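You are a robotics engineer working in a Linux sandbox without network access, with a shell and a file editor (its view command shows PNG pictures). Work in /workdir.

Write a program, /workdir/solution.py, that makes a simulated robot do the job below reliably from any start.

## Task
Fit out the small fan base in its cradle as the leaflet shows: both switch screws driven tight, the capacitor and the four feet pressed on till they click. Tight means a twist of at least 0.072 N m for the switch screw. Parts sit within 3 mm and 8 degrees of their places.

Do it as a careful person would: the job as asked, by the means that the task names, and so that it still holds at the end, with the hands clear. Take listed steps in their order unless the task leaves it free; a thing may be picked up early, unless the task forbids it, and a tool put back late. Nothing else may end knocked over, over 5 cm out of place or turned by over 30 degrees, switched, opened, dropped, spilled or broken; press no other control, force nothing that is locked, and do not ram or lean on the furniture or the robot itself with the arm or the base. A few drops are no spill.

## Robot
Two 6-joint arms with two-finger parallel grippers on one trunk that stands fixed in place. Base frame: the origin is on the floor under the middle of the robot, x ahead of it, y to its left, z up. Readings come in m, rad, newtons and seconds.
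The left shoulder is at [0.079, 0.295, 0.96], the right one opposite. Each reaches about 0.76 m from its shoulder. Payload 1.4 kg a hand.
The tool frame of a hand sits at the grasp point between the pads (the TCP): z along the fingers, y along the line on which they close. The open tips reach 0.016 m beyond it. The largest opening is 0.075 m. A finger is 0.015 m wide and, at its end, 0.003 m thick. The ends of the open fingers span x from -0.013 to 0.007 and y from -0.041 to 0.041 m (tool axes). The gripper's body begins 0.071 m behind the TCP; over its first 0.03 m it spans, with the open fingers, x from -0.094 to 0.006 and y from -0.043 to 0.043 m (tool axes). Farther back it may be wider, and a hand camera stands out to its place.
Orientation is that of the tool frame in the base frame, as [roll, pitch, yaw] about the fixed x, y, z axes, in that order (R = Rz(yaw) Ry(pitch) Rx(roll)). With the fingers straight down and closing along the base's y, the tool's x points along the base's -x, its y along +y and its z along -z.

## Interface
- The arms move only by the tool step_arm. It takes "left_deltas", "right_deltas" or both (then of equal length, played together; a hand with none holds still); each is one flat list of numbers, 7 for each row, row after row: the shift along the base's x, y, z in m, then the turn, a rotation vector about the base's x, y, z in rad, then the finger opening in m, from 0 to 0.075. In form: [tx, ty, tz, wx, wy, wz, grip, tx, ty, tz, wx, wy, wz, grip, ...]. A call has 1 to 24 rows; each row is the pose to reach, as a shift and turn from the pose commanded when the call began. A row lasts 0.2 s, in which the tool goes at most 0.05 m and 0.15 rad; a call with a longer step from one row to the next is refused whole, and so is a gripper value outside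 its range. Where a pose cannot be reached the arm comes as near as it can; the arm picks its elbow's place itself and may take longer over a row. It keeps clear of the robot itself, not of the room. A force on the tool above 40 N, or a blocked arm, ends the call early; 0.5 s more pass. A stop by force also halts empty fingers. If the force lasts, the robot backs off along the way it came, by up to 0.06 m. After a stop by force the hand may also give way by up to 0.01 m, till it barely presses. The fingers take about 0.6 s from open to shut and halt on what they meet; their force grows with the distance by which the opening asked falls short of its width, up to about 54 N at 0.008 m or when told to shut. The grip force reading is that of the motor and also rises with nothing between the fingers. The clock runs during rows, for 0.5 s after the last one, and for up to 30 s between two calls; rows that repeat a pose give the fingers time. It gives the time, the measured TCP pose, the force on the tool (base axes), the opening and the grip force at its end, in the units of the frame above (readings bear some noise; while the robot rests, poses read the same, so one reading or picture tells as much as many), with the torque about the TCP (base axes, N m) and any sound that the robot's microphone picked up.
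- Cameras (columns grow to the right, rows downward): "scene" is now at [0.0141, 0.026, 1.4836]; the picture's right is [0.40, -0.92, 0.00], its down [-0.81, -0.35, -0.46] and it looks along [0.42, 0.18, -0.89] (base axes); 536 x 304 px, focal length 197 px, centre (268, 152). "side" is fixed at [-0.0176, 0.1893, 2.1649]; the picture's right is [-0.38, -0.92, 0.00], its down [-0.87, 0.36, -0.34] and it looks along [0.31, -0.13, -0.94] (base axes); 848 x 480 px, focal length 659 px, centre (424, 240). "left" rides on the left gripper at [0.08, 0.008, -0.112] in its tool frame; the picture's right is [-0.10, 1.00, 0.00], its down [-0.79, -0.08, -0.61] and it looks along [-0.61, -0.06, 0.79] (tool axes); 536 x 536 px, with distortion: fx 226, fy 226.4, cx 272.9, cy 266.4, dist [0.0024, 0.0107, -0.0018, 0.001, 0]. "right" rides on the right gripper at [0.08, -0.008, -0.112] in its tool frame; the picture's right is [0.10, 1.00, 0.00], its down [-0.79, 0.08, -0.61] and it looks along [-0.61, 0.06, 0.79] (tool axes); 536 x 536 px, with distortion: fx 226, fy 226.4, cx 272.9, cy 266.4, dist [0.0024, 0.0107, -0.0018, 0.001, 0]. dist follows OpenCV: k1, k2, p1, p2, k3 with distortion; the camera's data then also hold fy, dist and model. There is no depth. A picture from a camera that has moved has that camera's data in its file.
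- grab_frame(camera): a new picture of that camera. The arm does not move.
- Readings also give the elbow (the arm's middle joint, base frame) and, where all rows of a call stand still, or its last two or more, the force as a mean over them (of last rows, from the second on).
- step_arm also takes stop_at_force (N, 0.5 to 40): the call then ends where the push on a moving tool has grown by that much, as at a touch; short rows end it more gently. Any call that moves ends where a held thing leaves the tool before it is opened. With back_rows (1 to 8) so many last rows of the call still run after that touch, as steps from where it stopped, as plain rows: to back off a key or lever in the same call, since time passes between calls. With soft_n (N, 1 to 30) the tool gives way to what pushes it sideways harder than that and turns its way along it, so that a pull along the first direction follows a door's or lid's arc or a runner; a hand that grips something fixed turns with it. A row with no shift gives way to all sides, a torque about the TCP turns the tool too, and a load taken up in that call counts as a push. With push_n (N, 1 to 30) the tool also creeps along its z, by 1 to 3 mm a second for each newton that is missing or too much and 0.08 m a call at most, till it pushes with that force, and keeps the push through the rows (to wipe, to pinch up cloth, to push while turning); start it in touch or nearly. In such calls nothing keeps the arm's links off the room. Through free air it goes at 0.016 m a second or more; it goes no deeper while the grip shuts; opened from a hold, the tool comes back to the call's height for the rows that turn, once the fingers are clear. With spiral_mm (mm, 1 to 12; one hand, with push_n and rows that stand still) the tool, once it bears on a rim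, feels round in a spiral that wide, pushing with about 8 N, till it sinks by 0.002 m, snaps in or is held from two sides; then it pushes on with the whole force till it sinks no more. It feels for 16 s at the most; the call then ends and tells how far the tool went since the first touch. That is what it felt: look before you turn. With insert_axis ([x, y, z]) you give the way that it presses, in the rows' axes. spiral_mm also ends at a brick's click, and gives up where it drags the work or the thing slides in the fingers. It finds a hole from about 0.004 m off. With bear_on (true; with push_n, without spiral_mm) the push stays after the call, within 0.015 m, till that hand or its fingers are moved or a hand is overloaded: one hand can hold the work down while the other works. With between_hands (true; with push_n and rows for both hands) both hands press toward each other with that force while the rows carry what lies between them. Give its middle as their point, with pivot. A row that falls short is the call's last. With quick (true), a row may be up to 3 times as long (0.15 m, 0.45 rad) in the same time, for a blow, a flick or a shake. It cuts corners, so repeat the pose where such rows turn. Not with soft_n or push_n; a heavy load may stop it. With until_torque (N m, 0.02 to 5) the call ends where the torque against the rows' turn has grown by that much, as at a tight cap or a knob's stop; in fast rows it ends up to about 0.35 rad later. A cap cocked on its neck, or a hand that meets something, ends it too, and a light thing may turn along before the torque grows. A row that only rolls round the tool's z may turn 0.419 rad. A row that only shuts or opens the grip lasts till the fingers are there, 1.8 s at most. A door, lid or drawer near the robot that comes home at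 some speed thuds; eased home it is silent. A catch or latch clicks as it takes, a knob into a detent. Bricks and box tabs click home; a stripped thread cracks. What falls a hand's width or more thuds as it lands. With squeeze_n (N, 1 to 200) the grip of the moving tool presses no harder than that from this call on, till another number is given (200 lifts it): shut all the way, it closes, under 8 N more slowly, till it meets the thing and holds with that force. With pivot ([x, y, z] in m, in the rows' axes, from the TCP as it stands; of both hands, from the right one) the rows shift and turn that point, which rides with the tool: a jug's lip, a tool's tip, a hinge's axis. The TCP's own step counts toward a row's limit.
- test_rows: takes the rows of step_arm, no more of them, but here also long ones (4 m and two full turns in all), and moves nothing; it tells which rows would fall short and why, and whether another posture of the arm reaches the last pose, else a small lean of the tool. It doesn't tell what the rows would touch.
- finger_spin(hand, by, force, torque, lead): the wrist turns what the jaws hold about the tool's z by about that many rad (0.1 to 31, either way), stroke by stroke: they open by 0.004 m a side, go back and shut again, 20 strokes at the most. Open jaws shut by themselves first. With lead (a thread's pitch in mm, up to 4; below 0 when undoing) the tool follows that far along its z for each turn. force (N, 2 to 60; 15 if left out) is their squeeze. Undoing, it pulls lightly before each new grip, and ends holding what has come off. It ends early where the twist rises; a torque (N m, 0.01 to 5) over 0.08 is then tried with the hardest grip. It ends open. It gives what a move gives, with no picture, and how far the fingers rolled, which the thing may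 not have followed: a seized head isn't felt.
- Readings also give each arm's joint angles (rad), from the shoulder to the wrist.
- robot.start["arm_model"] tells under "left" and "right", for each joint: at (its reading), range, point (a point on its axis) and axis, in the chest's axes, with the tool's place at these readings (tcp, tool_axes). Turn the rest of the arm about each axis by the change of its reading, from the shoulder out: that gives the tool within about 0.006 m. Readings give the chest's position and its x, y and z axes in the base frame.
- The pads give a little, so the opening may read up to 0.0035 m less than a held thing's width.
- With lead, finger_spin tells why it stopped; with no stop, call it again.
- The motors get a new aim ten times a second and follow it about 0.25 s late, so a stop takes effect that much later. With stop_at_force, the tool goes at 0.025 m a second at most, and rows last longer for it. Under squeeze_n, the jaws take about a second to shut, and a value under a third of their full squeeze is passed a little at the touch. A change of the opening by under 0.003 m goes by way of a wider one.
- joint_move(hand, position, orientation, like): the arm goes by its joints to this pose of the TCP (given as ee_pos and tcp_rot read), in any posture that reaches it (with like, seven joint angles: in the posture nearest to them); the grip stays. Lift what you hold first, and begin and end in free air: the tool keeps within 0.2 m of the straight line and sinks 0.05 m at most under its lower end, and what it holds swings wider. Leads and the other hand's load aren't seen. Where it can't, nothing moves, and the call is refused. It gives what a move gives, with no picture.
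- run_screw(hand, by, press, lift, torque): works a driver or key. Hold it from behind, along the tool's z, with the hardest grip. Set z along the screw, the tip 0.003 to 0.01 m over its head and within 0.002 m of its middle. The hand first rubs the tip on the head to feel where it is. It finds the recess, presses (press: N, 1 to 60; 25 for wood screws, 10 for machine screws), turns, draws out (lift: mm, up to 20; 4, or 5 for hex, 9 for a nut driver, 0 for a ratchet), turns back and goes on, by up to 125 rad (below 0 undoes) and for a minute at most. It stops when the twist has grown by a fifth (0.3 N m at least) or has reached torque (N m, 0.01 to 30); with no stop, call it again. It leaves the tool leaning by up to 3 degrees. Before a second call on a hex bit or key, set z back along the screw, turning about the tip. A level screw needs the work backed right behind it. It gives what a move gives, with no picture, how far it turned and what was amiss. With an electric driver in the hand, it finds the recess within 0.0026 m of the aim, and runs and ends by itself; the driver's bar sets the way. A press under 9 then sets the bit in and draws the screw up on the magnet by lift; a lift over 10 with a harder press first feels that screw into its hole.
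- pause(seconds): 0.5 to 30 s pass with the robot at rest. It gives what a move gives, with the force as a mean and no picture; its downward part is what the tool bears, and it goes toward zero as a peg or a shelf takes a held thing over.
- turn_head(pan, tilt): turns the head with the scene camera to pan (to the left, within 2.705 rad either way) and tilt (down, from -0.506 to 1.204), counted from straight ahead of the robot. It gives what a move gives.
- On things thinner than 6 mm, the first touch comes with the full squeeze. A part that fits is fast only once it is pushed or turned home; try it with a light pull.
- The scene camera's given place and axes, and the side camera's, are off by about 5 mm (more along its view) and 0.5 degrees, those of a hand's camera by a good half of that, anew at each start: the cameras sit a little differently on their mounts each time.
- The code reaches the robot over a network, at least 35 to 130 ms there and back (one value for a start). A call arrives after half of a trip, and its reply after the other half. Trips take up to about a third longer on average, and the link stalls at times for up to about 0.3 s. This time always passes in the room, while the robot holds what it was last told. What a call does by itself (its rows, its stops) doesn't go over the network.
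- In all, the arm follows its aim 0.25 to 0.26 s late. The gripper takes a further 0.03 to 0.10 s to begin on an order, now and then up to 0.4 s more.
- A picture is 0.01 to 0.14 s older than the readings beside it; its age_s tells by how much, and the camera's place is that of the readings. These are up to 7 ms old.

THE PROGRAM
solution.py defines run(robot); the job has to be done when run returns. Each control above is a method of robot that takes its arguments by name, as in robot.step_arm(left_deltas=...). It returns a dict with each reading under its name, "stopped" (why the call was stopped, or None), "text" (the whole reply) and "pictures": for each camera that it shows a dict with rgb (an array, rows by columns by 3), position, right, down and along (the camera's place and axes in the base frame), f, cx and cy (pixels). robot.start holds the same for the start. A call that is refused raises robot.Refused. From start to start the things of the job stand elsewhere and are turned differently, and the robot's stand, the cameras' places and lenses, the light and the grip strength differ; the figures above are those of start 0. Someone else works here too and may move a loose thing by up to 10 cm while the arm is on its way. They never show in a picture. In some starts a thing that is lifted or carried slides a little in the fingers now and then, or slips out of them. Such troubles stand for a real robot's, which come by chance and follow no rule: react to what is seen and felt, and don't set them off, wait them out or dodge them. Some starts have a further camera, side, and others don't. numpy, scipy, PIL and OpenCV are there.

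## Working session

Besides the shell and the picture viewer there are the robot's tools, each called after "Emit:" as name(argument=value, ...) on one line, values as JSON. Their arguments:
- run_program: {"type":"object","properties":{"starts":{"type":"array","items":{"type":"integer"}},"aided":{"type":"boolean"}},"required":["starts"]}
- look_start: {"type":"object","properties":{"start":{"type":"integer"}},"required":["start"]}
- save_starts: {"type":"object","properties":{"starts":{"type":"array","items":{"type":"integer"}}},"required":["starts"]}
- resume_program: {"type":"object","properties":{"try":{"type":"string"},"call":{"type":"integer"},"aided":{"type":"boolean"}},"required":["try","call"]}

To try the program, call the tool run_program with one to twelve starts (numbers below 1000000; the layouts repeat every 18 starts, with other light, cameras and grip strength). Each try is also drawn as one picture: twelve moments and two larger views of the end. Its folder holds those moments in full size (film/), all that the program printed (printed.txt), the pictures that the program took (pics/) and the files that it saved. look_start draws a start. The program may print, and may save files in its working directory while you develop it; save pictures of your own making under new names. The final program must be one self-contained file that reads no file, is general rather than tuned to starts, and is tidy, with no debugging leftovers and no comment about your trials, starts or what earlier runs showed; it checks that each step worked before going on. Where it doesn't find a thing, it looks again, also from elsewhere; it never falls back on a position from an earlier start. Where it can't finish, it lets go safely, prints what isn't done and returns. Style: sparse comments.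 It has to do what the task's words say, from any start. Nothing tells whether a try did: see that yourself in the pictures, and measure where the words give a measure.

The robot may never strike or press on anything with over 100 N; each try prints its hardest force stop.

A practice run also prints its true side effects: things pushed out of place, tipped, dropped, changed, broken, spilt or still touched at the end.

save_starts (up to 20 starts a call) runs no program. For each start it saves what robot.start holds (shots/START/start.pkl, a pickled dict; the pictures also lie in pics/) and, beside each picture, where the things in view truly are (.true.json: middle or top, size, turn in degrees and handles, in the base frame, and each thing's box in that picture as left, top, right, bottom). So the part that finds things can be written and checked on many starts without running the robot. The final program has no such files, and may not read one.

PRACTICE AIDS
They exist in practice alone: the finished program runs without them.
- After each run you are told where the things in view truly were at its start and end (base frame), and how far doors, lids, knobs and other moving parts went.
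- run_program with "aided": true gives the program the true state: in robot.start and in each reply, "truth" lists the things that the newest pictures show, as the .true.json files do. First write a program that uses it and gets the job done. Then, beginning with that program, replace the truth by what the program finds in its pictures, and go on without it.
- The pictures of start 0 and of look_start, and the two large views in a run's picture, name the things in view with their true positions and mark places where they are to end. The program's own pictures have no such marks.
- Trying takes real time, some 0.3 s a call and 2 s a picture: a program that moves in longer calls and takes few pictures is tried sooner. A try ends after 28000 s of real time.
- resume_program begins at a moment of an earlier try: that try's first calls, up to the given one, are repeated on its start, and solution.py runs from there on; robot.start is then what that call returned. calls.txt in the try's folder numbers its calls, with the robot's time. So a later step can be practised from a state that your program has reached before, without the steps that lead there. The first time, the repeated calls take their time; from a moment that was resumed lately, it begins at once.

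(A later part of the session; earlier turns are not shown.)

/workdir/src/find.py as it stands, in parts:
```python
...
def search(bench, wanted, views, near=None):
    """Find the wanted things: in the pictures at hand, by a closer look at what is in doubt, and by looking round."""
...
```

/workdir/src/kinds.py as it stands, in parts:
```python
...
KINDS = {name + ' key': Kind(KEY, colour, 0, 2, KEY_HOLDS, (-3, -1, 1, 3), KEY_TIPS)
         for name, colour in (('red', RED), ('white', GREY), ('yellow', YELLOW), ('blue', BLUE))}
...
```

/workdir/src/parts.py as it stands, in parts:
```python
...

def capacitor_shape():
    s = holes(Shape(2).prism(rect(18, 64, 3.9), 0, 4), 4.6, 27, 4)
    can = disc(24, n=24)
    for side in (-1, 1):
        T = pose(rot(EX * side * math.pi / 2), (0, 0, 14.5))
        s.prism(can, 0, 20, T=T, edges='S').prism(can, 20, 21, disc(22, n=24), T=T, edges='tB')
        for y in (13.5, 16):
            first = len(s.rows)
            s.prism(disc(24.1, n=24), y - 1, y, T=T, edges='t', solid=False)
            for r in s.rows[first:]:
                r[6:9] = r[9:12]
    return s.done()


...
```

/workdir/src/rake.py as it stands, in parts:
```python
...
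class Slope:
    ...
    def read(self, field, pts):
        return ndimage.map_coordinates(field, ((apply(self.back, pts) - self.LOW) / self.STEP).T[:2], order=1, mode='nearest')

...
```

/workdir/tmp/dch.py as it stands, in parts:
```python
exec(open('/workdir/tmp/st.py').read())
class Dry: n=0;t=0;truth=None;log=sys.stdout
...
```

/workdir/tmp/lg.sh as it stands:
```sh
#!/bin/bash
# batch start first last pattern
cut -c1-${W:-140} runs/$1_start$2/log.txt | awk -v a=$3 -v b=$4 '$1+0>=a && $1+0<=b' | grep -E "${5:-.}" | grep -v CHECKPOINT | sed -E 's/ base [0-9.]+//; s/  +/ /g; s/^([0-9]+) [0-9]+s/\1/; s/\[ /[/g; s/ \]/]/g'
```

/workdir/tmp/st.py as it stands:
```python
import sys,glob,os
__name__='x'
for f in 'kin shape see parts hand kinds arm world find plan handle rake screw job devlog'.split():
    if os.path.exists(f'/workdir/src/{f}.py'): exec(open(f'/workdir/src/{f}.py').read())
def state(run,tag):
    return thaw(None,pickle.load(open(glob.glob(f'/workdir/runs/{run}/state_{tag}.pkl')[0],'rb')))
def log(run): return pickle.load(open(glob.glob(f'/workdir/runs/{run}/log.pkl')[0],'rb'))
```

```bash
cd /workdir && W=140 tmp/lg.sh 037 169 0 4000 "STEP|EXC|TIGHT|!!|move|DROP|held|raked" | tail -62 | head -44
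```

```text
57 move red key left cost 0.9 tilt 6 None 0.0 
106 STEP 2
106 move white key left cost 1.1 tilt 6 None 0.0 
144 STEP 3
144 move yellow key left cost 1.3 tilt 18 None 0.0 
184 STEP 4
184 move blue key left cost 0.9 tilt 18 None 0.0 
225 STEP 5
280 raked foot 2 [108.6 -170.5] [0.72 -0.03 0.75] [([0.723, -0.029, 0.75], 169.0, 90)]
433 raked foot 2 [112. -178.6] [0.72 -0.03 0.75] [([0.727, -0.038, 0.75], 172.0, 90)]
463 raked foot 2 [106.7 -199.9] [0.71 -0.06 0.75] [([0.721, -0.058, 0.75], -166.0, 90)]
487 raked foot 2 [99.8 -214.6] [0.71 -0.07 0.75] [([0.715, -0.073, 0.75], -172.0, 90)]
549 raked foot 2 [86.6 -224.9] [0.69 -0.08 0.75] [([0.703, -0.081, 0.75], 135.0, 90)]
590 raked foot 2 [61.7 -227.6] [0.67 -0.08 0.75] [([0.679, -0.087, 0.75], 32.0, 90)]
622 raked foot 2 [33. -241.8] [0.64 -0.1 0.75] [([0.648, -0.101, 0.75], -132.0, 90)]
667 raked foot 2 [48.6 -215.7] [0.66 -0.07 0.75] [([0.663, -0.075, 0.75], 10.0, 90)]
701 raked foot 2 [45.8 -185.9] [0.65 -0.04 0.75] [([0.66, -0.046, 0.75], -5.0, 90)]
730 raked foot 2 [45.8 -173.9] [0.65 -0.03 0.75] [([0.66, -0.034, 0.75], -26.0, 90)]
779 raked foot 2 [10.4 -192.2] [0.62 -0.05 0.75] [([0.627, -0.048, 0.75], 155.0, 90)]
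791 STEP 6
791 move switch left cost 2.7 tilt 30 None 0.0 
826 STEP 7
826 move screw left cost 1.7 tilt 0 None 0.0 
1015 STEP 8
1015 move screw left cost 2.6 tilt 24 None 0.0 
1057 STEP 9
1057 STEP 10
1718 TIGHT 32 down 5.2
2354 TIGHT 34 down 5.4
2416 STEP 11
2416 move capacitor right cost 4.2 tilt 6 0 0.0 
2447 move capacitor left cost 2.4 tilt 36 None 0.0 
2453 move capacitor right cost 0.5 tilt 0 None 0.0 
2492 move capacitor right cost 0.4 tilt 4 None 0.0 
2511 move capacitor right cost 0.3 tilt 12 None 0.0 
2538 move capacitor right cost 0.3 tilt 12 None 0.0 
2566 move capacitor right cost 0.3 tilt 6 None 0.0 
2581 move capacitor right cost 0.9 tilt 18 None 0.0 
2607 move capacitor right cost 0.3 tilt 6 None 0.0 
2629 move capacitor right cost 0.3 tilt 18 None 0.0 
2663 EXC the capacitor does not go in
2663 move capacitor right cost 0.3 tilt 12 None 0.0 
2687 move capacitor right cost 0.3 tilt 12 None 0.0 
2708 move capacitor right cost 0.3 tilt 6 None 0.0 
```

```bash
cd /workdir && W=150 tmp/lg.sh 037 169 2416 2570 . | head -40; python - <<'EOF'
exec(open('/workdir/tmp/st.py').read())
for k in KINDS['capacitor'].rests: print(np.degrees(np.arccos(k[2,2])),k[:3,3]*1e3)
import inspect
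s=open('/workdir/src/parts.py').read();i=s.index('def capacitor_shape');print(s[i:i+600])
EOF
```

```text
2416 stood deep 40.2 yaw off home -0 [([0.725, -0.141, 0.811], -119.0, 3)]
2416 STEP 11
2416 move capacitor right cost 4.2 tilt 6 0 0.0 
2418 confirm capacitor share 0.86 presence 0.92 [-2.7 -1.1 -1.9]
2432 take capacitor right q2 1.21 slack 24 room 12 off 0.8 [-0.2 0.4 -1. -7.1 -14.1 -1.8] gap 41.0 of 42.0
2434 gauge share 0.89 n 225 [-0. 0.2 -0. 8.4 5.1 2.9]
2447 set down [-2.9 0.5 10.7] [0.45 0. 0.75] [([0.442, 0.024, 0.752], 29.0, 124)]
2447 move capacitor left cost 2.4 tilt 36 None 0.0 
2451 confirm capacitor share 0.24 presence 0.72 [-2.4 0.8 -3.1]
2451 search [('capacitor', 1, 1.8)] missing []
2453 search [('capacitor', 1, 2.5)] missing []
2453 move capacitor right cost 0.5 tilt 0 None 0.0 
2458 confirm capacitor share 0.46 presence 0.98 [-0.8 4.5 -0.4]
2478 take capacitor right q2 0.94 slack 24 room 8 off 0.9 [-0. -0.2 -1.2 0.7 -18.2 2.3] gap 41.0 of 42.0
2480 gauge share 0.35 n 186 [2.9 0.1 1.6 8.4 10.6 -14.3]
2480 regauge share 0.34 n 151 [-9.6 -0.1 4.5 7.5 887.9 -8.6]
2488 set down [-1.9 2.6 2.4] [0.47 -0.18 0.75] [([0.469, -0.182, 0.752], -89.0, 78)]
2488 search [] missing ['capacitor']
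2490 search [('capacitor', 1, 2.5)] missing []
2492 search [('capacitor', 1, 3.4)] missing []
2492 move capacitor right cost 0.4 tilt 4 None 0.0 
2494 confirm capacitor share 0.65 presence 0.82 [-0.9 1.1 1.7]
2501 take capacitor right q2 1.24 slack 9 room 4 off 0.4 [-0.1 0.1 -0.2 -0.2 12.6 -10.9] gap 41.0 of 42.0
2503 gauge share 0.47 n 192 [2.1 -0. 1. 0.5 -1.6 -6.9]
2503 regauge share 0.69 n 206 [8.2 0.1 0.3 -4.8 -378.5 -8.6]
2511 set down [-4. 0.7 -0.9] [0.47 -0.15 0.75] [([0.479, -0.147, 0.752], -6.0, 78)]
2511 move capacitor right cost 0.3 tilt 12 None 0.0 
2513 confirm capacitor share 0.72 presence 0.86 [1. 0.6 -1.5]
2528 take capacitor right q2 1.15 slack 24 room 7 off 0.7 [0.1 0.5 0.7 9.5 4.9 -4.4] gap 41.0 of 42.0
2530 gauge share 0.56 n 198 [0.6 -0.1 0.3 -4. -32. 8.7]
2538 set down [-3. -0.1 -1.2] [0.47 -0.15 0.75] [([0.479, -0.15, 0.752], 0.0, 78)]
2538 move capacitor right cost 0.3 tilt 12 None 0.0 
2540 confirm capacitor share 0.67 presence 0.86 [2.7 -2. 0.9]
2555 take capacitor right q2 1.18 slack 24 room 7 off 0.9 [-0.5 -0. 1.2 -4.8 1.9 -0.2] gap 41.0 of 42.0
2557 gauge share 0.56 n 198 [-0.2 0.1 -0.5 -2.7 -45.8 -2.2]
2566 set down [-1.7 1.7 -1.1] [0.44 0. 0.75] [([0.456, -0.002, 0.752], 59.0, 78)]
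2566 move capacitor right cost 0.3 tilt 6 None 0.0 
2568 confirm capacitor share 0.64 presence 0.82 [3.8 -3.1 -0.9]
0.0 [-0. -0. -0.]
102.0 [-13.  -0.  15.]
def capacitor_shape():
    s = holes(Shape(2).prism(rect(18, 64, 3.9), 0, 4), 4.6, 27, 4)
    can = disc(24, n=24)
    for side in (-1, 1):
        T = pose(rot(EX * side * math.pi / 2), (0, 0, 14.5))
        s.prism(can, 0, 20, T=T, edges='S').prism(can, 20, 21, disc(22, n=24), T=T, edges='tB')
        for y in (13.5, 16):
            first = len(s.rows)
            s.prism(disc(24.1, n=24), y - 1, y, T=T, edges='t', solid=False)
            for r in s.rows[first:]:
                r[6:9] = r[9:12]
    return s.done()


def turned(step, profile, n=24, smooth=(0, 0)):
    """A round thing from
```

```bash
cd /workdir && W=175 tmp/lg.sh 037 161 636 1200 " end|in hand|relay|depth|stood|unwound|drawn" | awk 'NR<4 || NR%3==0 || NR>30' | head -40
```

```text
639 in hand share 0.75 [0.1 -1.3 0.1 -11.9 0. -0.] grip [-1.2 0. -0.8 0. 7.5 -0.] [([0.661, -0.278, 0.864], -82.0, 0)]
664 end 0 [1.3 -0.8 -3.] sunk 3.0 bias -1.0 felt [0.1, 0.11, 0.11, 0.1, 0.05] lean 70 [(0.797, 98.0)]
683 end 1 [1.8 -0.3 -3.3] sunk 3.1 bias -1.0 felt [0.11, 0.09, 0.06, 0.1, 0.1] lean 71 [(0.797, 10.0)]
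736 end 4 [0.4 0. -3.9] sunk 3.2 bias -3.0 felt [0.11, 0.09, 0.12, 0.09, 0.11] lean 73 [(0.796, 106.0)]
785 end 7 [0.2 -0.1 -4.4] sunk 3.0 bias -3.8 felt [0.09, 0.11, 0.09, 0.1, 0.08] lean 74 [(0.795, -172.0)]
838 end 10 [0.7 0. -4.9] sunk 3.0 bias -4.2 felt [0.13, 0.11, 0.1, 0.09, 0.12] lean 74 [(0.795, -78.0)]
895 end 13 [0.9 0.2 -5.6] sunk 3.0 bias -4.6 felt [0.13, 0.16, 0.09, 0.1, 0.07] lean 75 [(0.794, 11.0)]
964 end 16 [-1.4 -1. -6.1] sunk 2.9 bias -6.0 felt [0.08, 0.12, 0.07, 0.07, 0.08] lean 76 [(0.794, 94.0)]
1009 end 19 [0.6 0.3 -6.5] sunk 2.8 bias -5.4 felt [0.09, 0.1, 0.1, 0.06, 0.13] lean 77 [(0.793, -172.0)]
1058 end 22 [-1.2 -4.6 -8.3] sunk 4.4 bias -5.9 felt [0.06, 0.09, 0.08, 0.12, 0.09] lean 77 [(0.793, 88.0)]
1113 depth [-0.49 0.25 -0.25] [([0.51, 0.119, 0.882], 34.0, 4)]
1152 depth [-3.1 1.8 -0.8] [([0.507, 0.118, 0.882], 35.0, 5)]
1167 depth [1.5 1.5 -0.5] [([0.512, 0.119, 0.882], 34.0, 4)]
1184 depth [1. 7.1 -5.1] [([0.51, 0.125, 0.878], 33.0, 4)]
1186 depth [1.1 2.1 -20.3] [([0.511, 0.124, 0.863], 33.0, 6)]
1188 depth [1.7 2.6 -25.1] [([0.511, 0.124, 0.858], 33.0, 7)]
1190 depth [1.9 2.9 -24.9] [([0.511, 0.124, 0.859], 33.0, 7)]
1193 stood deep 24.9 yaw off home 122 [([0.566, 0.117, 0.8], -78.0, 72)]
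1200 relay [-56. 81. 76.8] left 48.0 0.1
```

```bash
cd /workdir && python - <<'EOF'
import re,glob
for run in sorted(glob.glob('/workdir/runs/03[57]_*')):
    seg=[];out=[]
    for l in open(run+'/log.txt'):
        m=re.search(r' end (\d+) \[(.*?)\] sunk (\S+)(?: bias (\S+))?.*lean (\d+)',l)
        if m: seg.append((int(m[5]),float(m[4] or 0),[float(x) for x in m[2].split()],float(m[3])))
        if ('TIGHT' in l or 'relay' in l) and seg:
            out.append('%s n%d lean %d>%d b%.0f odd%d'%('T' if 'TIGHT' in l else 'R',len(seg),seg[0][0],seg[-1][0],seg[-1][1],sum(abs(s[2][1])>2.5 or not 1.5<s[3]<4.2 for s in seg)));seg=[]
    print(run[-12:],int(run[-3:])%18,' | '.join(out))
EOF
W=170 tmp/lg.sh 037 175 0 4000 "STEP|EXC|!!|stroke|raked|DROP|first|direct|relay|stood" | head -50 | cut -c1-150 | tail -n +5
```

```text
035_start138 12 T n27 lean 64>71 b0 odd0 | T n25 lean 71>77 b0 odd0
035_start139 13 
035_start140 14 T n26 lean 38>45 b0 odd0 | T n26 lean 45>54 b0 odd0
035_start141 15 T n25 lean 44>68 b0 odd0 | T n26 lean 68>79 b0 odd0
035_start142 16 R n24 lean 56>76 b0 odd0 | T n2 lean 43>44 b0 odd0 | R n31 lean 44>69 b0 odd11
035_start143 17 R n16 lean 70>77 b0 odd1 | T n10 lean 46>60 b0 odd1 | T n27 lean 60>77 b0 odd0
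035_start144 0 T n26 lean 44>64 b0 odd0 | T n26 lean 65>73 b0 odd0
035_start148 4 
035_start150 6 T n26 lean 44>58 b0 odd0 | T n26 lean 59>68 b0 odd0
035_start151 7 T n25 lean 43>54 b0 odd0 | T n26 lean 54>74 b0 odd0
035_start153 9 T n26 lean 30>32 b0 odd0 | T n26 lean 32>34 b0 odd2
035_start154 10 T n26 lean 58>76 b0 odd0 | R n5 lean 77>78 b0 odd0 | T n25 lean 59>75 b0 odd1
037_start160 16 T n27 lean 56>65 b-6 odd2 | T n28 lean 65>68 b-6 odd2
037_start161 17 R n24 lean 70>77 b-5 odd3 | T n4 lean 43>43 b-6 odd0 | R n21 lean 43>44 b-5 odd19 | R n12 lean 44>44 b-5 odd12 | R n12 lean 44>44 b-5 odd12
037_start163 1 T n26 lean 70>74 b-5 odd0 | T n26 lean 74>74 b-5 odd0
037_start164 2 T n26 lean 40>45 b-5 odd0 | T n26 lean 45>45 b-5 odd0
037_start165 3 T n26 lean 46>53 b-6 odd0 | T n26 lean 53>55 b-6 odd0
037_start166 4 T n26 lean 63>64 b-2 odd0 | T n26 lean 64>64 b-3 odd0
037_start167 5 T n26 lean 63>69 b-6 odd0 | T n26 lean 70>75 b-6 odd0
037_start169 7 T n26 lean 53>61 b-6 odd0 | T n26 lean 61>67 b-6 odd0
037_start170 8 T n26 lean 44>57 b-6 odd0 | T n26 lean 57>65 b-6 odd0
037_start171 9 T n26 lean 30>36 b-6 odd0 | T n26 lean 36>38 b-6 odd0
037_start172 10 T n26 lean 59>66 b-6 odd0 | T n26 lean 66>73 b-6 odd0
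037_start175 13 R n13 lean 41>41 b-1 odd13
167 STEP 2
214 STEP 3
250 STEP 4
299 STEP 5
299 stroke weight right cost -8.0 slant 0.23 way -134 length 70 ['weight']
342 stroke weight right cost -8.0 slant 0.23 way -134 length 70 ['weight']
379 raked weight 0 [57. -207.7] [0.66 -0.07 0.75] [([0.676, -0.068, 0.749], -45.0, 0)]
387 STEP 6
422 STEP 7
498 STEP 8
506 EXC the screw is out of reach
506 EXC the screw is out of reach
506 EXC the screw is out of reach
506 EXC the screw is out of reach
506 STEP 9
506 STEP 10
506 first right 70.0 0.1
529 relay [-56. -81. 76.8] left 48.0 0.1
551 stood deep 13.6 yaw off home 28 [([0.552, 0.054, 0.868], -65.0, 9)]
760 relay [-56. 81. 76.8] left 48.0 0.1
886 stood deep 39.7 yaw off home 44 [([0.54, 0.212, 0.838], -11.0, 27)]
892 EXC the driver is not in its stand
892 relay [-56. 81. 76.8] left 48.0 0.1
898 EXC the driver is not in its stand
938 EXC the driver is not to be found
954 EXC the screw is out of reach
955 EXC the screw is out of reach
956 EXC the screw is out of reach
956 STEP 11
984 !! step_arm heard: snap
985 !! step_arm stopped in row 2 (left hand): the force on the tool passed its limit at 40 N (the readings are from after the stop); the commanded pos
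987 STEP 12
1015 STEP 13
1088 STEP 14
1123 STEP 15
1123 STEP 16
1123 STEP 17
1346 EXC the plate does not go in
1583 EXC the plate does not go in
1810 EXC the plate does not go in
2060 EXC the plate does not go in
2060 STEP 18
2107 !! step_arm heard: snap
2110 STEP 19
2427 !! step_arm heard: snap
2430 STEP 20
```

```bash
cd /workdir && W=170 tmp/lg.sh 037 175 0 507 "screw|PATCH" | cut -c1-200 | head -20; W=150 tmp/lg.sh 037 161 1894 3300 " end|in hand|relay|stood|TIGHT|EXC|take driver" | awk 'NR<16 || NR%4==0' | cut -c1-160 | sed 's/felt \[[^]]*\]//' | head -24
```

```text
44 search [('blue key', 0, 8.3), ('driver', 0, 7.6), ('screw', 1, 1.3)] missing []
46 search [('blue key', 0, 8.3), ('driver', 0, 7.6), ('screw', 1, 1.3)] missing []
46 screw ways 0 score 100 lead 27.8 [0. 0. 1.] [([0.533, -0.201, 0.748], -90.0, 0)]
46 screw ways 0 score 100 lead 29.9 [0. 0. 1.] [([0.533, -0.201, 0.748], -90.0, 0)]
46 PATCH screw [107. -47. 8.] -166.0 0 had [(array([-83.2, -343.6, 8.]), 0), (array([-83.5, -343.7, 8.]), 0)]
422 move screw right cost 4.2 tilt 6 0 0.0 
439 take screw right q2 1.25 slack 24 room 10 off 0.7 [-0.2 0.4 -0.1 -9.2 -21.6 -0.7] gap 7.8 of 9.0
450 move screw left cost 2.1 tilt 18 None 0.0 
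455 confirm screw share 1.16 lead 13.6 [-1.5 0.7 0.1]
461 take screw left q2 1.07 slack 24 room 9 off 0.5 [-0.3 -0.2 0.3 7. -13.7 -5.6] gap 7.6 of 9.0
494 IN screw attempt 0
498 check screw share 0.95 n 37 [-0. -0.2 0.6 12.2 -8.2 -0.] TRUE [6, 4, 0] tilt 0
498 move screw right cost 3.8 tilt 42 None 0.0 
501 confirm screw share -0.56 lead -14.3 [-1.5 0.6 -1.]
501 search [('screw', 0, 5.0)] missing []
501 screw ways 1 score -2 lead 0.0 [-0.25 0.95 0.17] [([0.581, 0.2, 0.797], 30.0, 0)]
504 screw ways 1 score 6 lead 0.7 [-0.25 0.95 0.17] [([0.581, 0.2, 0.797], 30.0, 0)]
506 screw ways 1 score 1 lead 0.7 [0.95 -0.25 0.17] [([0.581, 0.2, 0.797], 30.0, 0)]
506 EXC the screw is out of reach
506 EXC the screw is out of reach
1894 relay [-56. -81. 76.8] left 48.0 0.1
1918 stood deep 13.6 yaw off home 30 [([0.501, -0.043, 0.868], 99.0, 9)]
1928 take driver left off 1.0 gap 21.4 [([0.502, -0.035, 0.868], 99.0, 9)]
1931 in hand share 0.85 [-0. 0.5 0. 6.1 -0.2 -0.] grip [1.7 -0. 1. -1.9 -83.8 1.9] [([0.497, -0.031, 0.891], 99.0, 8)]
1950 end 0 [0. 0.1 -7.7] sunk 3.0 bias -6.0  lean 43 [(0.793, -26.0)]
1967 end 1 [0.2 0. -8.] sunk 3.1 bias -6.0  lean 43 [(0.792, -126.0)]
1980 end 2 [-0. 0.1 -8.1] sunk 3.1 bias -6.0  lean 43 [(0.792, 157.0)]
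1993 end 3 [-0.5 -0.1 -8.1] sunk 2.9 bias -6.0  lean 43 [(0.792, 157.0)]
1996 TIGHT 3 down 5.2
2013 end 0 [-0.1 -0. -3.6] sunk 3.1 bias -5.8  lean 43 [(0.797, -136.0)]
2050 end 2 [0.3 -0.2 -3.9] sunk 3.1 bias -5.8  lean 43 [(0.797, 134.0)]
2087 end 4 [0.5 -0.1 -4.1] sunk 5.2 bias -6.0  lean 43 [(0.797, 45.0)]
2102 end 5 [0.8 -0.1 -4.6] sunk 4.3 bias -6.0  lean 44 [(0.796, -46.0)]
2129 end 7 [-0.4 -0.2 -4.3] sunk 5.1 bias -6.0  lean 44 [(0.796, -134.0)]
2140 end 8 [-0.9 1.5 -2.2] sunk 1.5 bias -5.8  lean 44 [(0.796, 121.0)]
2177 end 10 [-16.4 -17.4 -29.6] sunk 29.6 bias -5.4  lean 43 [(0.796, 115.0)]
2261 end 15 [-2.9 4.7 -13.2] sunk 13.6 bias -5.4  lean 44 [(0.796, 4.0)]
2341 end 20 [-0.7 -0.8 -11.2] sunk 11.8 bias -5.4  lean 44 [(0.796, 4.0)]
2414 end 24 [-4.5 1.4 -10.6] sunk 11.1 bias -5.4  lean 44 [(0.795, -104.0)]
2595 relay back [-56. -81. 76.8] right 48.0 0.1
2794 end 2 [-1.4 7.6 -11.8] sunk 12.2 bias -5.4  lean 44 [(0.795, -104.0)]
2880 end 7 [1.4 5.6 -12.4] sunk 14.9 bias -5.4  lean 44 [(0.795, -104.0)]
2982 end 14 [0.4 1.8 -13.] sunk 15.6 bias -5.4  lean 44 [(0.795, -104.0)]
3263 EXC the driver does not go into its stand
```

```bash
cd /workdir; wc -l src/*.py; cat src/screw.py
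```

```text
   285 src/arm.py
    31 src/devarm.py
   152 src/devlog.py
   533 src/find.py
    55 src/hand.py
   627 src/handle.py
    89 src/job.py
   139 src/kin.py
    88 src/kinds.py
   124 src/parts.py
   214 src/plan.py
   202 src/rake.py
   508 src/screw.py
   160 src/see.py
   107 src/shape.py
   271 src/world.py
  3585 total


# ---------------------------------------------------------------- driving the screws

def driver_grip(lean, height):
    return pose(rot(-EY * math.radians(lean)) @ DOWN, (0, 0, height * MM))


def sweep(bench, arm, G, at, lifts, but=None):
    """The longest run of turns, clockwise, through which the hand can hold the upright driver with its tip at the point."""
    yaws = math.atan2(*(at - arm.root)[1::-1]) + np.radians(np.arange(180, -181, -5))
    ok = np.ones(len(yaws), bool)
    for lift in lifts:
        tools = np.array([flat(*(at + EZ * lift), yaw) @ G for yaw in yaws])
        ok &= arm.reach(tools)[1] > 0.03
        if ok.any():
            ok[ok] = bench.room(arm, tools[ok], hand_balls(23, arm.side), but=but, alone=True) > 0.005
    names = ndimage.label(ok)[0]
    return yaws[names == np.bincount(names[ok]).argmax()] if ok.any() else yaws[:0]


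def handle_end(view, T):
    """How far along its axis the driver is from T, by the lower end of its yellow handle; None if that does not show."""
    eye = apply(inv(T), view.T[:3, 3])
    front, s = unit(eye * (1, 1, 0)), np.arange(-25, 25, 0.25) * MM
    pts = [front * 0.0063 + np.cross(EZ, front) * u + np.outer(0.060 + s, EZ) for u in (-0.0015, 0, 0.0015)]
    c = view.colours(view.project(apply(T, np.vstack(pts)))).reshape(3, -1, 3).mean(0)
    yellow = (c[:, :2].min(1) - c[:, 2]) / (c.max(1) + 20)
    k = np.argmin(np.cumsum(yellow - 0.42))
    if not 16 < k < len(s) - 16 or yellow[k:k + 16].mean() < 0.45:
        return None
    return s[k - 8 + np.argmax(ndimage.gaussian_filter1d(c[:, :2].min(1) - c[:, 2], 2, order=1)[k - 8:k + 9])]


def pushed_over(view, T):
    """The closing pads may tip the driver farther along them, but its tip stays in its hole: the turn that the picture shows."""
    slide, eye = handle_end(view, T), apply(inv(T), view.T[:3, 3])
    if slide is None:
        return np.eye(4)
    lean = np.clip(-slide * math.hypot(*eye[:2]) / (eye[2] - 0.06 - slide) / 0.07, -0.15, 0.15)
    say('  pushed over', slide * 1e3, lean * 1e3)
    return pose(rot(np.cross(EZ, unit(eye * (1, 1, 0))) * lean), EZ * 0.005) @ pose(None, -EZ * 0.005)


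class Stand:
    """A hole that the driver can stand in: in its block, or in a post of the base while it changes hands."""

    def __init__(self, top, depth, play, lean, block=None):
        self.own, self.depth, self.play, self.lean, self.block, self.lost = np.array(top), depth, play, lean, block, False

    def top(self, bench):
        return apply(self.block.T if self.block else bench.base, self.own)

    def yaws(self, bench, arm, G, driver):
        return sweep(bench, arm, G, self.top(bench), (-self.depth, 0.012), driver)

    def look(self, bench, arm):
        view = bench.look(arm)
        if self.block:
            unhide(view, self.block.T)
            first = self.block.T
            starts = [shifted(first, np.r_[d, 0] * 0.004) for d in ((0, 0), *COMPASS[::4])]
            fit = best_fit(view, TOOL_BLOCK, starts, lying(self.block.kind, first, 0.003, 0.03), first, (5, 4, 3, 2, 1.5, 1.5))
            say('  block', 'share %.2f n %d base %.2f' % (fit.share, fit.count, view.share), (fit.T - first)[:3, 3] * 1e3, pic=(view, TOOL_BLOCK, fit.T))
            self.lost = fit.count > 40 and fit.share < 0.35
            if fit.share > 0.45:
                self.block.T = fit.T
            view.hiders.append((TOOL_BLOCK, self.block.T, 0))
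        return view


def middle(yaws):
    return yaws[len(yaws) // 2]


class Driving:
    """Turns the screws by swinging the hand round the upright driver, a quarter turn at a time.
    low: how much too low the tip is reckoned in this grip. down: how far each screw has gone.
    bias: how far ahead the hand is aimed in a stroke, so that the driver does not creep round in the pads."""
    GRIPS = [(lean, height) for lean in (20, 30, 40, 48, 56, 63, 70) for height in (82, 100)]
    ASIDES = [(0, 0), (0, 0), (2.5, 0), (-2.5, 0), (0, 2), (0, -2), (5, 0), (-5, 0), (2.5, 2), (-2.5, -2), (2.5, -2), (-2.5, 2)]
    STROKE, PIECES, HEAD, RECESS, TRAVEL = math.radians(112), 5, 0.016, 0.0028, 0.0047

    def __init__(self, bench):
        self.bench, self.low, self.down, self.bias, self.misses = bench, 0.0, dict.fromkeys(SEATS, 0.0), -0.001, []
        self.driver, block = (next(t for t in bench.things if t.name == name) for name in ('driver', 'tool block'))
        if self.driver.T is None:
            recover(bench, self.driver, None)
        if block.T is None:
            recover(bench, block, self.driver.at)
        self.block, self.posts = Stand((0, 0, 0.046), 0.04, 0.001, 0.03, block), [Stand(np.r_[at, POST] * MM, 0.014, 0.0007, 0.18) for at in POSTS[2:]]
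        self.stand, self.home, self.near = self.block, yaw_of(self.driver.T), self.driver.at

    @property
    def arm(self):
        return next((arm for arm in self.bench.arms if arm.load is self.driver), None)

    def facing(self):
        """The held driver's pose in the tool frame, turned about its axis so that x points away from the hand."""
        x = self.driver.held[2, :3]
        return self.driver.held @ flat(0, 0, 0, math.atan2(x[1], x[0]))

    def tip(self):
        return (self.arm.tool() @ self.driver.held)[:3, 3]

    def tool(self, tip, yaw):
        return flat(*tip, yaw) @ inv(self.facing())

    def see(self, stand=None):
        view = stand.look(self.bench, self.arm) if stand else self.bench.look(self.arm)
        slide = handle_end(view, view.load)
        if slide is not None:
            self.driver.held = self.driver.held @ pose(None, EZ * slide)
        say_slide(slide)
        return view

    def swing(self, point):
        """Turn the driver about its handle, as it does in the pads, so that its tip lies on the upright line through the point."""
        d = apply(inv(self.arm.tool() @ self.driver.held), np.r_[point[:2], self.tip()[2]]) / 0.11
        self.driver.held = self.driver.held @ pose(None, EZ * 0.11) @ pose(rot((d[1], -d[0], 0))) @ pose(None, -EZ * 0.11)

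    def sight(self, view, stand, wide):
        """Find how the driver leans in its stand."""
        driver, top = self.driver, stand.top(self.bench)
        unhide(view, driver.T)
        hinge = pose(None, EZ * (top[2] - driver.T[2, 3]))
        prior = (flat(*top, yaw_of(driver.T)) if stand.block else pose(driver.T[:3, :3], top)) @ inv(hinge)
        A = adjoint(inv(hinge))
        stiff = A.T @ np.diag(1 / np.square([stand.play, stand.play, 0.001] + [stand.lean / 2 if wide else 0.015] * 2 + [1e-3])) @ A
        leans = [(0, 0)] + ([d * stand.lean * k / 3 for k in (1, 2, 3) for d in COMPASS[::4 - k]] if wide else list(COMPASS[::4] * 0.03))
        fit = best_fit(view, DRIVER, [prior @ hinge @ pose(rot((*d, 0))) @ inv(hinge) for d in leans], stiff, prior, (6, 4, 3, 2, 1.5, 1.5))
        say('  sight', 'share %.2f n %d' % (fit.share, fit.count), 'lean', fit.T[:2, 2] * 1e3, 'tip z %.1f' % (fit.T[2, 3] * 1e3), tru('screwdriver'), pic=(view, DRIVER, fit.T))
        if fit.share < 0.5 and not wide:
            return self.sight(view, stand, True)
        if fit.share > 0.48:
            driver.T = fit.T
        return fit.share > 0.48

    def find(self):
        """Look for the driver and its block anew."""
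        bench, driver, block = self.bench, self.driver, self.block.block
        near, driver.T, block.T, last = self.near, None, None, block.T
        found = {s.name: s for s in search(bench, {'driver': 1, 'tool block': 1}, [], near)}
        block.T = found['tool block'].T if 'tool block' in found else last
        if 'driver' not in found:
            raise Missing('the driver is not to be found')
        driver.T, driver.rest = found['driver'].T, found['driver'].rest
        self.stand = None if driver.rest else min([self.block] + self.posts, key=lambda s: math.dist(s.top(bench), driver.at))

    def pick_up(self):
        """Take the driver from where it has fallen, so that it can be stood up again."""
        bench, driver = self.bench, self.driver
        for _ in range(4):
            if driver.T is None:
                break
            moves = []
            for arm, lean, height in itertools.product(bench.arms, (56, 63, 70, 80, 90), (88, 100)):
                G = driver_grip(lean, height) @ pose(None, -EZ * 0.007)
                cost, tools = grip_costs(bench, arm, driver, driver.T, 0.009, (G[None], np.array([0.0234])))
                if np.isfinite(cost[0]) and any(len(stand.yaws(bench, arm, G, driver)) for stand in self.posts):
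                    moves.append(Move(cost[0] + lean / 20, arm, G, 0.0234, tools[0]))
            if not moves:
                carry_out(bench, driver, any_move(bench, driver))
                continue
            move = min(moves, key=lambda move: move.cost)
            bench.park(move.arm.partner)
            if take(bench, move, driver):
                self.low = 0.0
                return
        raise Mishap('the driver is not gripped')

    def take(self, arm, G, yaw):
        bench, driver, stand = self.bench, self.driver, self.stand
        bench.park(arm.partner)

        def at(back):
            """The closing pads set it upright between them; along them the hand goes by how it leans."""
            top, turn = stand.top(bench), flat(0, 0, 0, yaw)
            lean = pose(rot(EY * math.asin(driver.T[:3, 2] @ turn[:3, 0])))
            return pose(None, top) @ turn @ lean @ pose(None, EZ * (driver.T[2, 3] - top[2])) @ G @ pose(None, -EZ * back)

        def watched(back):
            self.sight(stand.look(bench, arm), stand, False)
            return at(back)

        arm.grip = OPEN
        for spin in (None, 1.0, -1.0):
            show = stand.top(bench) + np.outer(np.arange(0.01, 0.1, 0.01), EZ)
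            if bench.face(arm, show[4], 0.22, spin=spin, slant=0.8) and self.sight(stand.look(bench, arm), stand, True):
                break
        else:
            raise Mishap('the driver is not in its stand')
        bench.go(arm, arm.solve(at(0.05))[0])
        arm.follow([arm.solve(watched(0.025))[0], arm.solve(at(0))[0]], pace=0.4)
        off = arm.settle(lambda: watched(0), leeway(flat(0, 0, 0, yaw)[:3, :3], (2, 1.3, 2), (20, 25, 50)), tries=6)
        if off < 4:
            arm.fingers(0)
        say('take driver', arm.name, 'off %.1f gap %.1f' % (off, arm.gap * 1e3), tru('screwdriver'))
        if not 0.017 < arm.gap < 0.026:
            self.misses.append((arm, G))
            arm.fingers(OPEN)
            back_off(bench, arm, driver, 0.06)
            raise Mishap('the driver is not gripped')
        view = stand.look(bench, arm)
        depth, start = stand.top(bench)[2] - driver.T[2, 3], arm.tool()
        slip = untwist(inv(at(0)) @ start)
        driver.held = inv(G @ twist(slip * (1, 0, 1, 0, 1, 0))) @ flat(0, 0, 0, yaw_of(driver.T) - yaw)
        if abs(depth - stand.depth) < 0.005:
            driver.held, depth = driver.held @ pose(None, EZ * (depth - stand.depth)), stand.depth
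        if stand is not self.block:
            driver.held = driver.held @ pushed_over(view, start @ driver.held)
        driver.T, driver.width, arm.load, self.stand, self.low = None, 0.0234, driver, None, 0.0
        axis = (start @ driver.held)[:3, 2]
        arm.follow([arm.solve(shifted(start, axis * s))[0] for s in np.linspace(0, depth + 0.015, 6)[1:]], pace=0.3)
        view = self.see()
        for _ in range(3):
            short = (stand.top(bench) - self.tip())[2] + 0.005
            if short > 0:
                arm.follow([bench.raised(arm, arm.q, short + 0.01)], pace=0.3)
                view = self.see()
        unhide(view, view.load)
        T = view.tool @ self.facing()
        fit = fit_edges(DRIVER, T, [view], [3e-4, 0.002, 3e-4, 0.02, 0.002, 0.001], (5, 4, 3, 2, 1.5, 1.5))
        say('  in hand', 'share %.2f' % fit.share, untwist(inv(T) @ fit.T) * 1e3, 'grip', untwist(G @ self.facing()) * 1e3, tru('screwdriver'), pic=(view, DRIVER, fit.T))
        if fit.share > 0.4:
            driver.held = inv(view.tool) @ fit.T @ inv(self.facing()) @ driver.held

    def hover(self, point, yaw, stand=None):
        arm, tool = self.arm, self.tool(point, yaw)
        self.bench.go(arm, self.bench.raised(arm, arm.solve(tool)[0], 0.03))
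        self.see(stand)
        arm.follow([arm.solve(self.tool(point + EZ * 0.008, yaw))[0]], pace=0.3)

    def point(self, where, yaw, fine, stand=None):
        def watched():
            self.see(stand)
            return self.tool(where(), yaw)

        return aim(self.arm, watched, self.driver.held[:3, 3], 0.005, fine, 30, 70, 6)

    def put(self, stand, yaw):
        bench, arm, driver = self.bench, self.arm, self.driver
        self.hover(stand.top(bench), yaw, stand)

        def depth():
            self.see(stand)
            say('  depth', (self.tip() - stand.top(bench)) * 1e3, tru('screwdriver'))
            return (stand.top(bench) - self.tip())[2]

        for aside in ((0, 0), (3, 0), (-3, 0), (0, 2.5), (0, -2.5), (5.5, 0), (-5.5, 0), (8, 0), (-8, 0)):
            aside = apply(flat(0, 0, 0, yaw), (*aside, 0)) * MM
            for _ in range(3):
                if self.point(lambda: stand.top(bench) + aside, yaw, 1.0, stand) < 2:
                    break
                arm.follow([arm.solve(self.tool(stand.top(bench) + EZ * z, yaw))[0] for z in (0.02, 0.008)], pace=0.3)
            arm.dip((self.tip() - stand.top(bench))[2] + 0.007)
            arm.shake([arm.q, arm.solve(self.tool(stand.top(bench) + aside - EZ * 0.009, yaw))[0]], [0.9] * 4, -EZ * 2, driver.held[:3, 3])
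            if 0.005 < depth() < stand.depth + 0.005 and not stand.lost:
                break
            arm.follow([arm.solve(self.tool(stand.top(bench) + EZ * 0.008, yaw))[0]], pace=0.3)
        else:
            raise Trouble('the driver does not go into its stand')
        self.swing(stand.top(bench))
        deep = (stand.top(bench) - self.tip())[2]
        while deep < 0.04:
            path = [arm.solve(self.tool(stand.top(bench) - EZ * (deep + s), yaw))[0] for s in (0.006, 0.012)]
            arm.shake([arm.q] + path, [0.8] * 4, -EZ * 1.5, driver.held[:3, 3])
            before, deep = deep, depth()
            if deep < before + 0.003:
                break
        arm.shake([arm.q], [0.6] * 2)
        T, tool = arm.tool() @ driver.held, arm.tool()
        driver.T, driver.held, arm.load, self.stand = flat(*(stand.top(bench) - EZ * stand.depth), yaw_of(T)), None, None, stand
        arm.fingers(OPEN)
        arm.follow([arm.solve(tool @ pose(None, -EZ * s))[0] for s in (0.02, 0.04, 0.06)], pace=0.4)
        say('stood', 'deep %.1f' % (deep * 1e3), 'yaw off home %.0f' % math.degrees(wrap(yaw_of(T) - self.home)), tru('screwdriver'))

    def turns(self, arm, G, seat):
        return sweep(self.bench, arm, G, apply(self.bench.base @ seat.T, EZ * self.HEAD), (-0.007, 0.007), self.driver)

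    def ready(self, arm, G, seat, creep=0.0):
        """How much more than a stroke the hand can swing at the screw, also after the driver has crept in the pads."""
        leans = [G @ pose(rot(EY * a)) for a in {0, creep}]
        return min(np.ptp(yaws) if len(yaws) else 0 for yaws in (self.turns(arm, H, seat) for H in leans)) - self.STROKE

    def grips(self):
        for arm, (lean, height) in itertools.product(self.bench.arms, self.GRIPS):
            G = driver_grip(lean, height)
            yield arm, G, abs(lean - 45) / 30 + abs(height - 100) / 30 + sum(1 + 2 * np.allclose(G, H) for who, H in self.misses if who is arm)

    def strain(self, arm, G, yaws):
        """A nearly straight arm is hard to steer to the driver in its block."""
        elbow = arm.reach(flat(*self.block.top(self.bench) - EZ * self.block.depth, middle(yaws)) @ G)[0][2]
        return 12 * max(0, 0.8 - elbow) + 5 / len(yaws)

    def fetch(self, seats):
        """Get the driver into a hand that can turn the first of the screws, by way of a post if need be."""
        bench, driver = self.bench, self.driver
        for arm in bench.arms:
            arm.fix = np.eye(4)
        if self.arm is None and self.stand is None:
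            self.pick_up()
        options = []
        for arm, G, cost in self.grips():
            spare = [self.ready(arm, G, seat, -0.1) for seat in seats]
            if spare[0] > 0:
                options.append((cost + sum(3 * (s <= 0) - min(max(s, 0), 0.5) for s in spare), arm, G))
        if self.stand is self.block:
            ways = [(cost, True, arm, G) for cost, arm, G in options]
            onward = min((option[0] for option in options), default=0) + 6
            for arm, G, cost in self.grips():
                spare = max(len(post.yaws(bench, arm, G, driver)) for post in self.posts)
                ways += [(onward + cost - min(spare, 12) / 4, False, arm, G)] * bool(spare)
            ways = [(cost + self.strain(arm, G, yaws), direct, arm, G, middle(yaws))
                    for cost, direct, arm, G in ways for yaws in [self.block.yaws(bench, arm, G, driver)] if len(yaws)]
            if not ways:
                raise Trouble('the driver is out of reach')
            _, direct, *way = min(ways, key=lambda w: w[0])
            say('direct' if direct else 'first', way[0].name, np.degrees(math.acos(-way[1][2, 2])), way[1][2, 3])
            self.take(*way)
            if direct:
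                return
        ways = []
        for post in self.posts if self.arm else [self.stand]:
            puts = post.yaws(bench, self.arm, inv(self.facing()), driver) if self.arm else np.zeros(9)
            for cost, arm, G in sorted(options, key=lambda o: o[0])[:6] if len(puts) else []:
                yaws = post.yaws(bench, arm, G, driver)
                if len(yaws):
                    ways.append((cost + 5 / len(puts) + 5 / len(yaws), post, middle(puts), arm, G, middle(yaws)))
        if not ways:
            raise Trouble('no hand can turn the screw')
        _, post, put, arm, G, yaw = min(ways, key=lambda w: w[0])
        say('relay', post.own * 1e3, arm.name, np.degrees(math.acos(-G[2, 2])), G[2, 3])
        if self.arm:
            self.put(post, put)
        self.take(arm, G, yaw)

    def get_hold(self):
        if self.stand is None:
            return self.pick_up()
        options = [(cost + 5 / len(yaws), arm, G, middle(yaws)) for arm, G, cost in self.grips()
                   for yaws in [self.stand.yaws(self.bench, arm, G, self.driver)] if len(yaws)]
        if not options:
            raise Trouble('the driver is out of reach')
        self.take(*min(options, key=lambda o: o[0])[1:])

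    def put_back(self):
        """Stand the driver in its block, turned as it was found."""
        bench, driver = self.bench, self.driver

        def edge(yaws):
            return 1 / np.minimum(np.arange(len(yaws)) + 1, len(yaws) - np.arange(len(yaws))) ** 2

        if self.arm is None:
            self.get_hold()
        block = self.block.block
        if bench.face(self.arm, block.at, 0.24, show=block.skin) and self.block.look(bench, self.arm) and self.block.lost:
            last = block.T
            try:
                recover(bench, block, block.at)
            except Missing:
                block.T = last
        for last in (False, True):
            arm, G = self.arm, inv(self.facing())
            arm.fix = np.eye(4)
            ahead = yaw_of(G @ driver.held) - self.home
            yaws = self.block.yaws(bench, arm, G, driver)
            cost = (wrap(yaws + ahead) / 0.15) ** 2 + edge(yaws)
            if len(yaws) and (last or cost.min() < 3):
                return self.put(self.block, yaws[cost.argmin()])
            ways = []
            for other, H, own in self.grips():
                c = self.block.yaws(bench, other, H, driver)
                for post in self.posts if len(c) else []:
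                    a, b = post.yaws(bench, arm, G, driver), post.yaws(bench, other, H, driver)
                    if len(a) and len(b):
                        (A, B, C), (ea, eb, ec) = np.ix_(a, b, c), np.ix_(edge(a), edge(b), edge(c))
                        cost = (wrap(A + ahead - B + C) / 0.15) ** 2 + 3 * (ea + eb + ec)
                        i, j, _ = np.unravel_index(cost.argmin(), cost.shape)
                        ways.append((cost.min() + own, post, a[i], other, H, b[j]))
            if last or not ways:
                break
            _, post, put, other, H, yaw = min(ways, key=lambda w: w[0])
            say('relay back', post.own * 1e3, other.name, np.degrees(math.acos(-H[2, 2])), H[2, 3])
            self.put(post, put)
            self.take(other, H, yaw)
        raise Trouble('the driver cannot be put back')

    def twist(self):
        return self.arm.reply[self.arm.name + '_ft_torque'][2]

    def draw_out(self, top, wound):
        """A bit that is still wound up in a tight screw would lift the base with it, so it is turned back first."""
        arm = self.arm
        for _ in range(4):
            for _ in range(4):
                if abs(wound) > 0.05:
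                    arm.shake([arm.q, arm.solve(self.tool(self.tip(), yaw_of(arm.tool() @ self.facing()) + 0.35 * wound))[0]], [0.8] * 4)
                    say(' unwound %.2f to %.2f' % (wound, self.twist()))
                    wound = self.twist()
            low, tool, deep = arm.q, arm.tool(), top - self.tip()[2]
            path = [arm.solve(shifted(tool, EZ * z))[0] for z in (0.002, deep + 0.008)]
            if not wound:
                arm.follow(path, pace=0.5)
                return
            arm.shake([low] + path, [0.9] * 6)
            self.see()
            say(' drawn', (self.tip()[2] - top) * 1e3, (arm.tool() - tool)[:3, 3] * 1e3, arm.fix[:3, 3] * 1e3, self.twist(), tru('fan base'))
            if self.tip()[2] > top:
                return
            arm.shake([arm.q, low], [0.9] * 4)
            self.see()
            wound = math.copysign(max(0.08, abs(self.twist())), self.twist())

    def tighten(self, seat, seats):
        """The tip's height tells whether it is in the recess and whether the screw goes down; the twist tells when it is tight."""
        bench, driver = self.bench, self.driver
        head = apply(bench.base @ seat.T, EZ * self.HEAD)
        top, misses, tights, levels, twists, end = head - EZ * (self.low + self.down[seat]), 0, 0, [], [], None
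        for stroke in range(70):
            bench.mind_time()
            if self.arm is None or misses == len(self.ASIDES) and end is not None or self.ready(self.arm, inv(self.facing()), seat) < -0.1:
                self.fetch(seats)
                top, levels, twists, end = head - EZ * np.clip(self.down[seat], 0, self.TRAVEL), [], [], None
            arm = self.arm
            yaws = self.turns(arm, inv(self.facing()), seat)
            span = min(self.STROKE, np.ptp(yaws))
            if end is None:
                end = middle(yaws) - span / 2
                self.hover(top, end + span)
            end = np.clip(end, yaws[-1], yaws[0] - span)
            now = end + wrap(yaw_of(arm.tool() @ self.facing()) - end - span / 2) + span / 2
            arm.follow([arm.solve(self.tool(top + EZ * 0.008, yaw))[0] for yaw in np.linspace(now, end + span, 8)[1:]])
            aside = np.array(self.ASIDES[misses % len(self.ASIDES)]) * MM

            def place(yaw, z, ahead=0.0):
                return apply(flat(head[0], head[1], z, yaw), (aside[0] + ahead, aside[1], 0))

            if self.point(lambda: place(end + span, top[2]), end + span, 0.9) > 3:
                top = top + EZ * np.clip(self.tip()[2] - top[2] - 0.007, 0, 0.002)
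                continue
            arm.dip(self.tip()[2] - top[2] + 0.006)
            self.see()
            level, felt, tight = self.tip()[2], [], False
            say(' dip', stroke, (self.tip() - top) * 1e3, 'aside', aside * 1e3)
            for piece in range(self.PIECES * (level > top[2] - 0.0072)):
                path = end + span * (1 - (piece + np.array([0.5, 1])) / self.PIECES)
                arm.follow([arm.solve(self.tool(place(yaw, level, self.bias), yaw))[0] for yaw in path], force=-EZ * (5 if stroke < 15 else 7), at=driver.held[:3, 3])
                felt.append(self.twist())
                wound = felt[-1] - (np.median(twists, 0)[piece] if len(twists) > 2 else 0.15)
                tight = wound > 0.17
                if tight:
                    break
            self.see()
            sunk = top[2] - self.tip()[2]
            say(' end', stroke, (arm.tool() @ self.facing())[:3, :3].T @ (self.tip() - head) * 1e3, 'sunk %.1f bias %.1f' % (sunk * 1e3, self.bias * 1e3), 'felt', felt, 'lean %.0f' % math.degrees(math.acos(-driver.held[2, 2])),
                [(c[0][2], c[1]) for c in tru('screw', head)], pic=(SPY.view, SCREW, shifted(bench.base @ seat.T, top - head)) if stroke % 6 == 0 else None)
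            ahead, across, _ = (self.tip() - head) @ flat(0, 0, 0, yaw_of(arm.tool() @ self.facing()))[:3, :3]
            engaged = felt and (0.0015 if levels else -0.002) < sunk < 0.0075 and math.hypot(ahead / 0.011, across / 0.006) < 1
            if engaged:
                if levels and not aside.any():
                    self.bias = np.clip(self.bias - 0.5 * ahead, -0.006, 0.003)
                levels.append(self.tip()[2])
                twists += [felt] * (not tight)
                top = np.r_[head[:2], np.clip(top[2] - (sunk - self.RECESS) * 0.6, head[2] - 0.012, head[2] + 0.003)]
                self.down[seat] = (head - top)[2] - self.low
            stalled = len(levels) > 7 and np.mean(levels[-8:-5]) - np.mean(levels[-3:]) < 0.0003
            if engaged and not (stalled and aside.any()):
                self.swing(head)
            misses = misses + 1 if stalled or not engaged else 0
            tights = tights + 1 if tight and engaged else 0
            self.draw_out(top[2], wound if felt and wound > 0.08 else 0)
            if tights > (1 if self.down[seat] > 0.003 else 2):
                say('TIGHT', stroke, 'down %.1f' % ((head - top)[2] * 1e3))
                seat.fast, self.low = True, np.clip((head - top)[2] - self.TRAVEL, -0.002, 0.005)
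                return
            if misses > 1.7 * len(self.ASIDES):
                break
        raise Trouble('a switch screw is not tight')

    def persist(self, step, *args):
        """Do the step; if the driver gets lost on the way, find it and begin again."""
        for left in (3, 2, 1, 0):
            try:
                return step(*args)
            except (Mishap, Dropped):
                say_trouble()
                if self.arm:
                    arm = self.arm
                    self.near, self.stand, self.driver.held, arm.load = arm.tool()[:3, 3], None, None, None
                    back_off(self.bench, arm)
                elif self.driver.T is not None:
                    self.near = self.driver.at
                if not left:
                    raise
                if left < 3 or self.stand is None:
                    self.find()

    def run(self, seats):
        seats = [seat for seat in seats if not seat.fast]
        if self.arm is None and (self.stand is None or self.driver.T is None):
            self.find()
        try:
            for k, seat in enumerate(seats):
                self.persist(self.tighten, seat, seats[k:])
        finally:
            if self.stand is not self.block and (self.arm or self.driver.T is not None):
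                self.persist(self.put_back)
```

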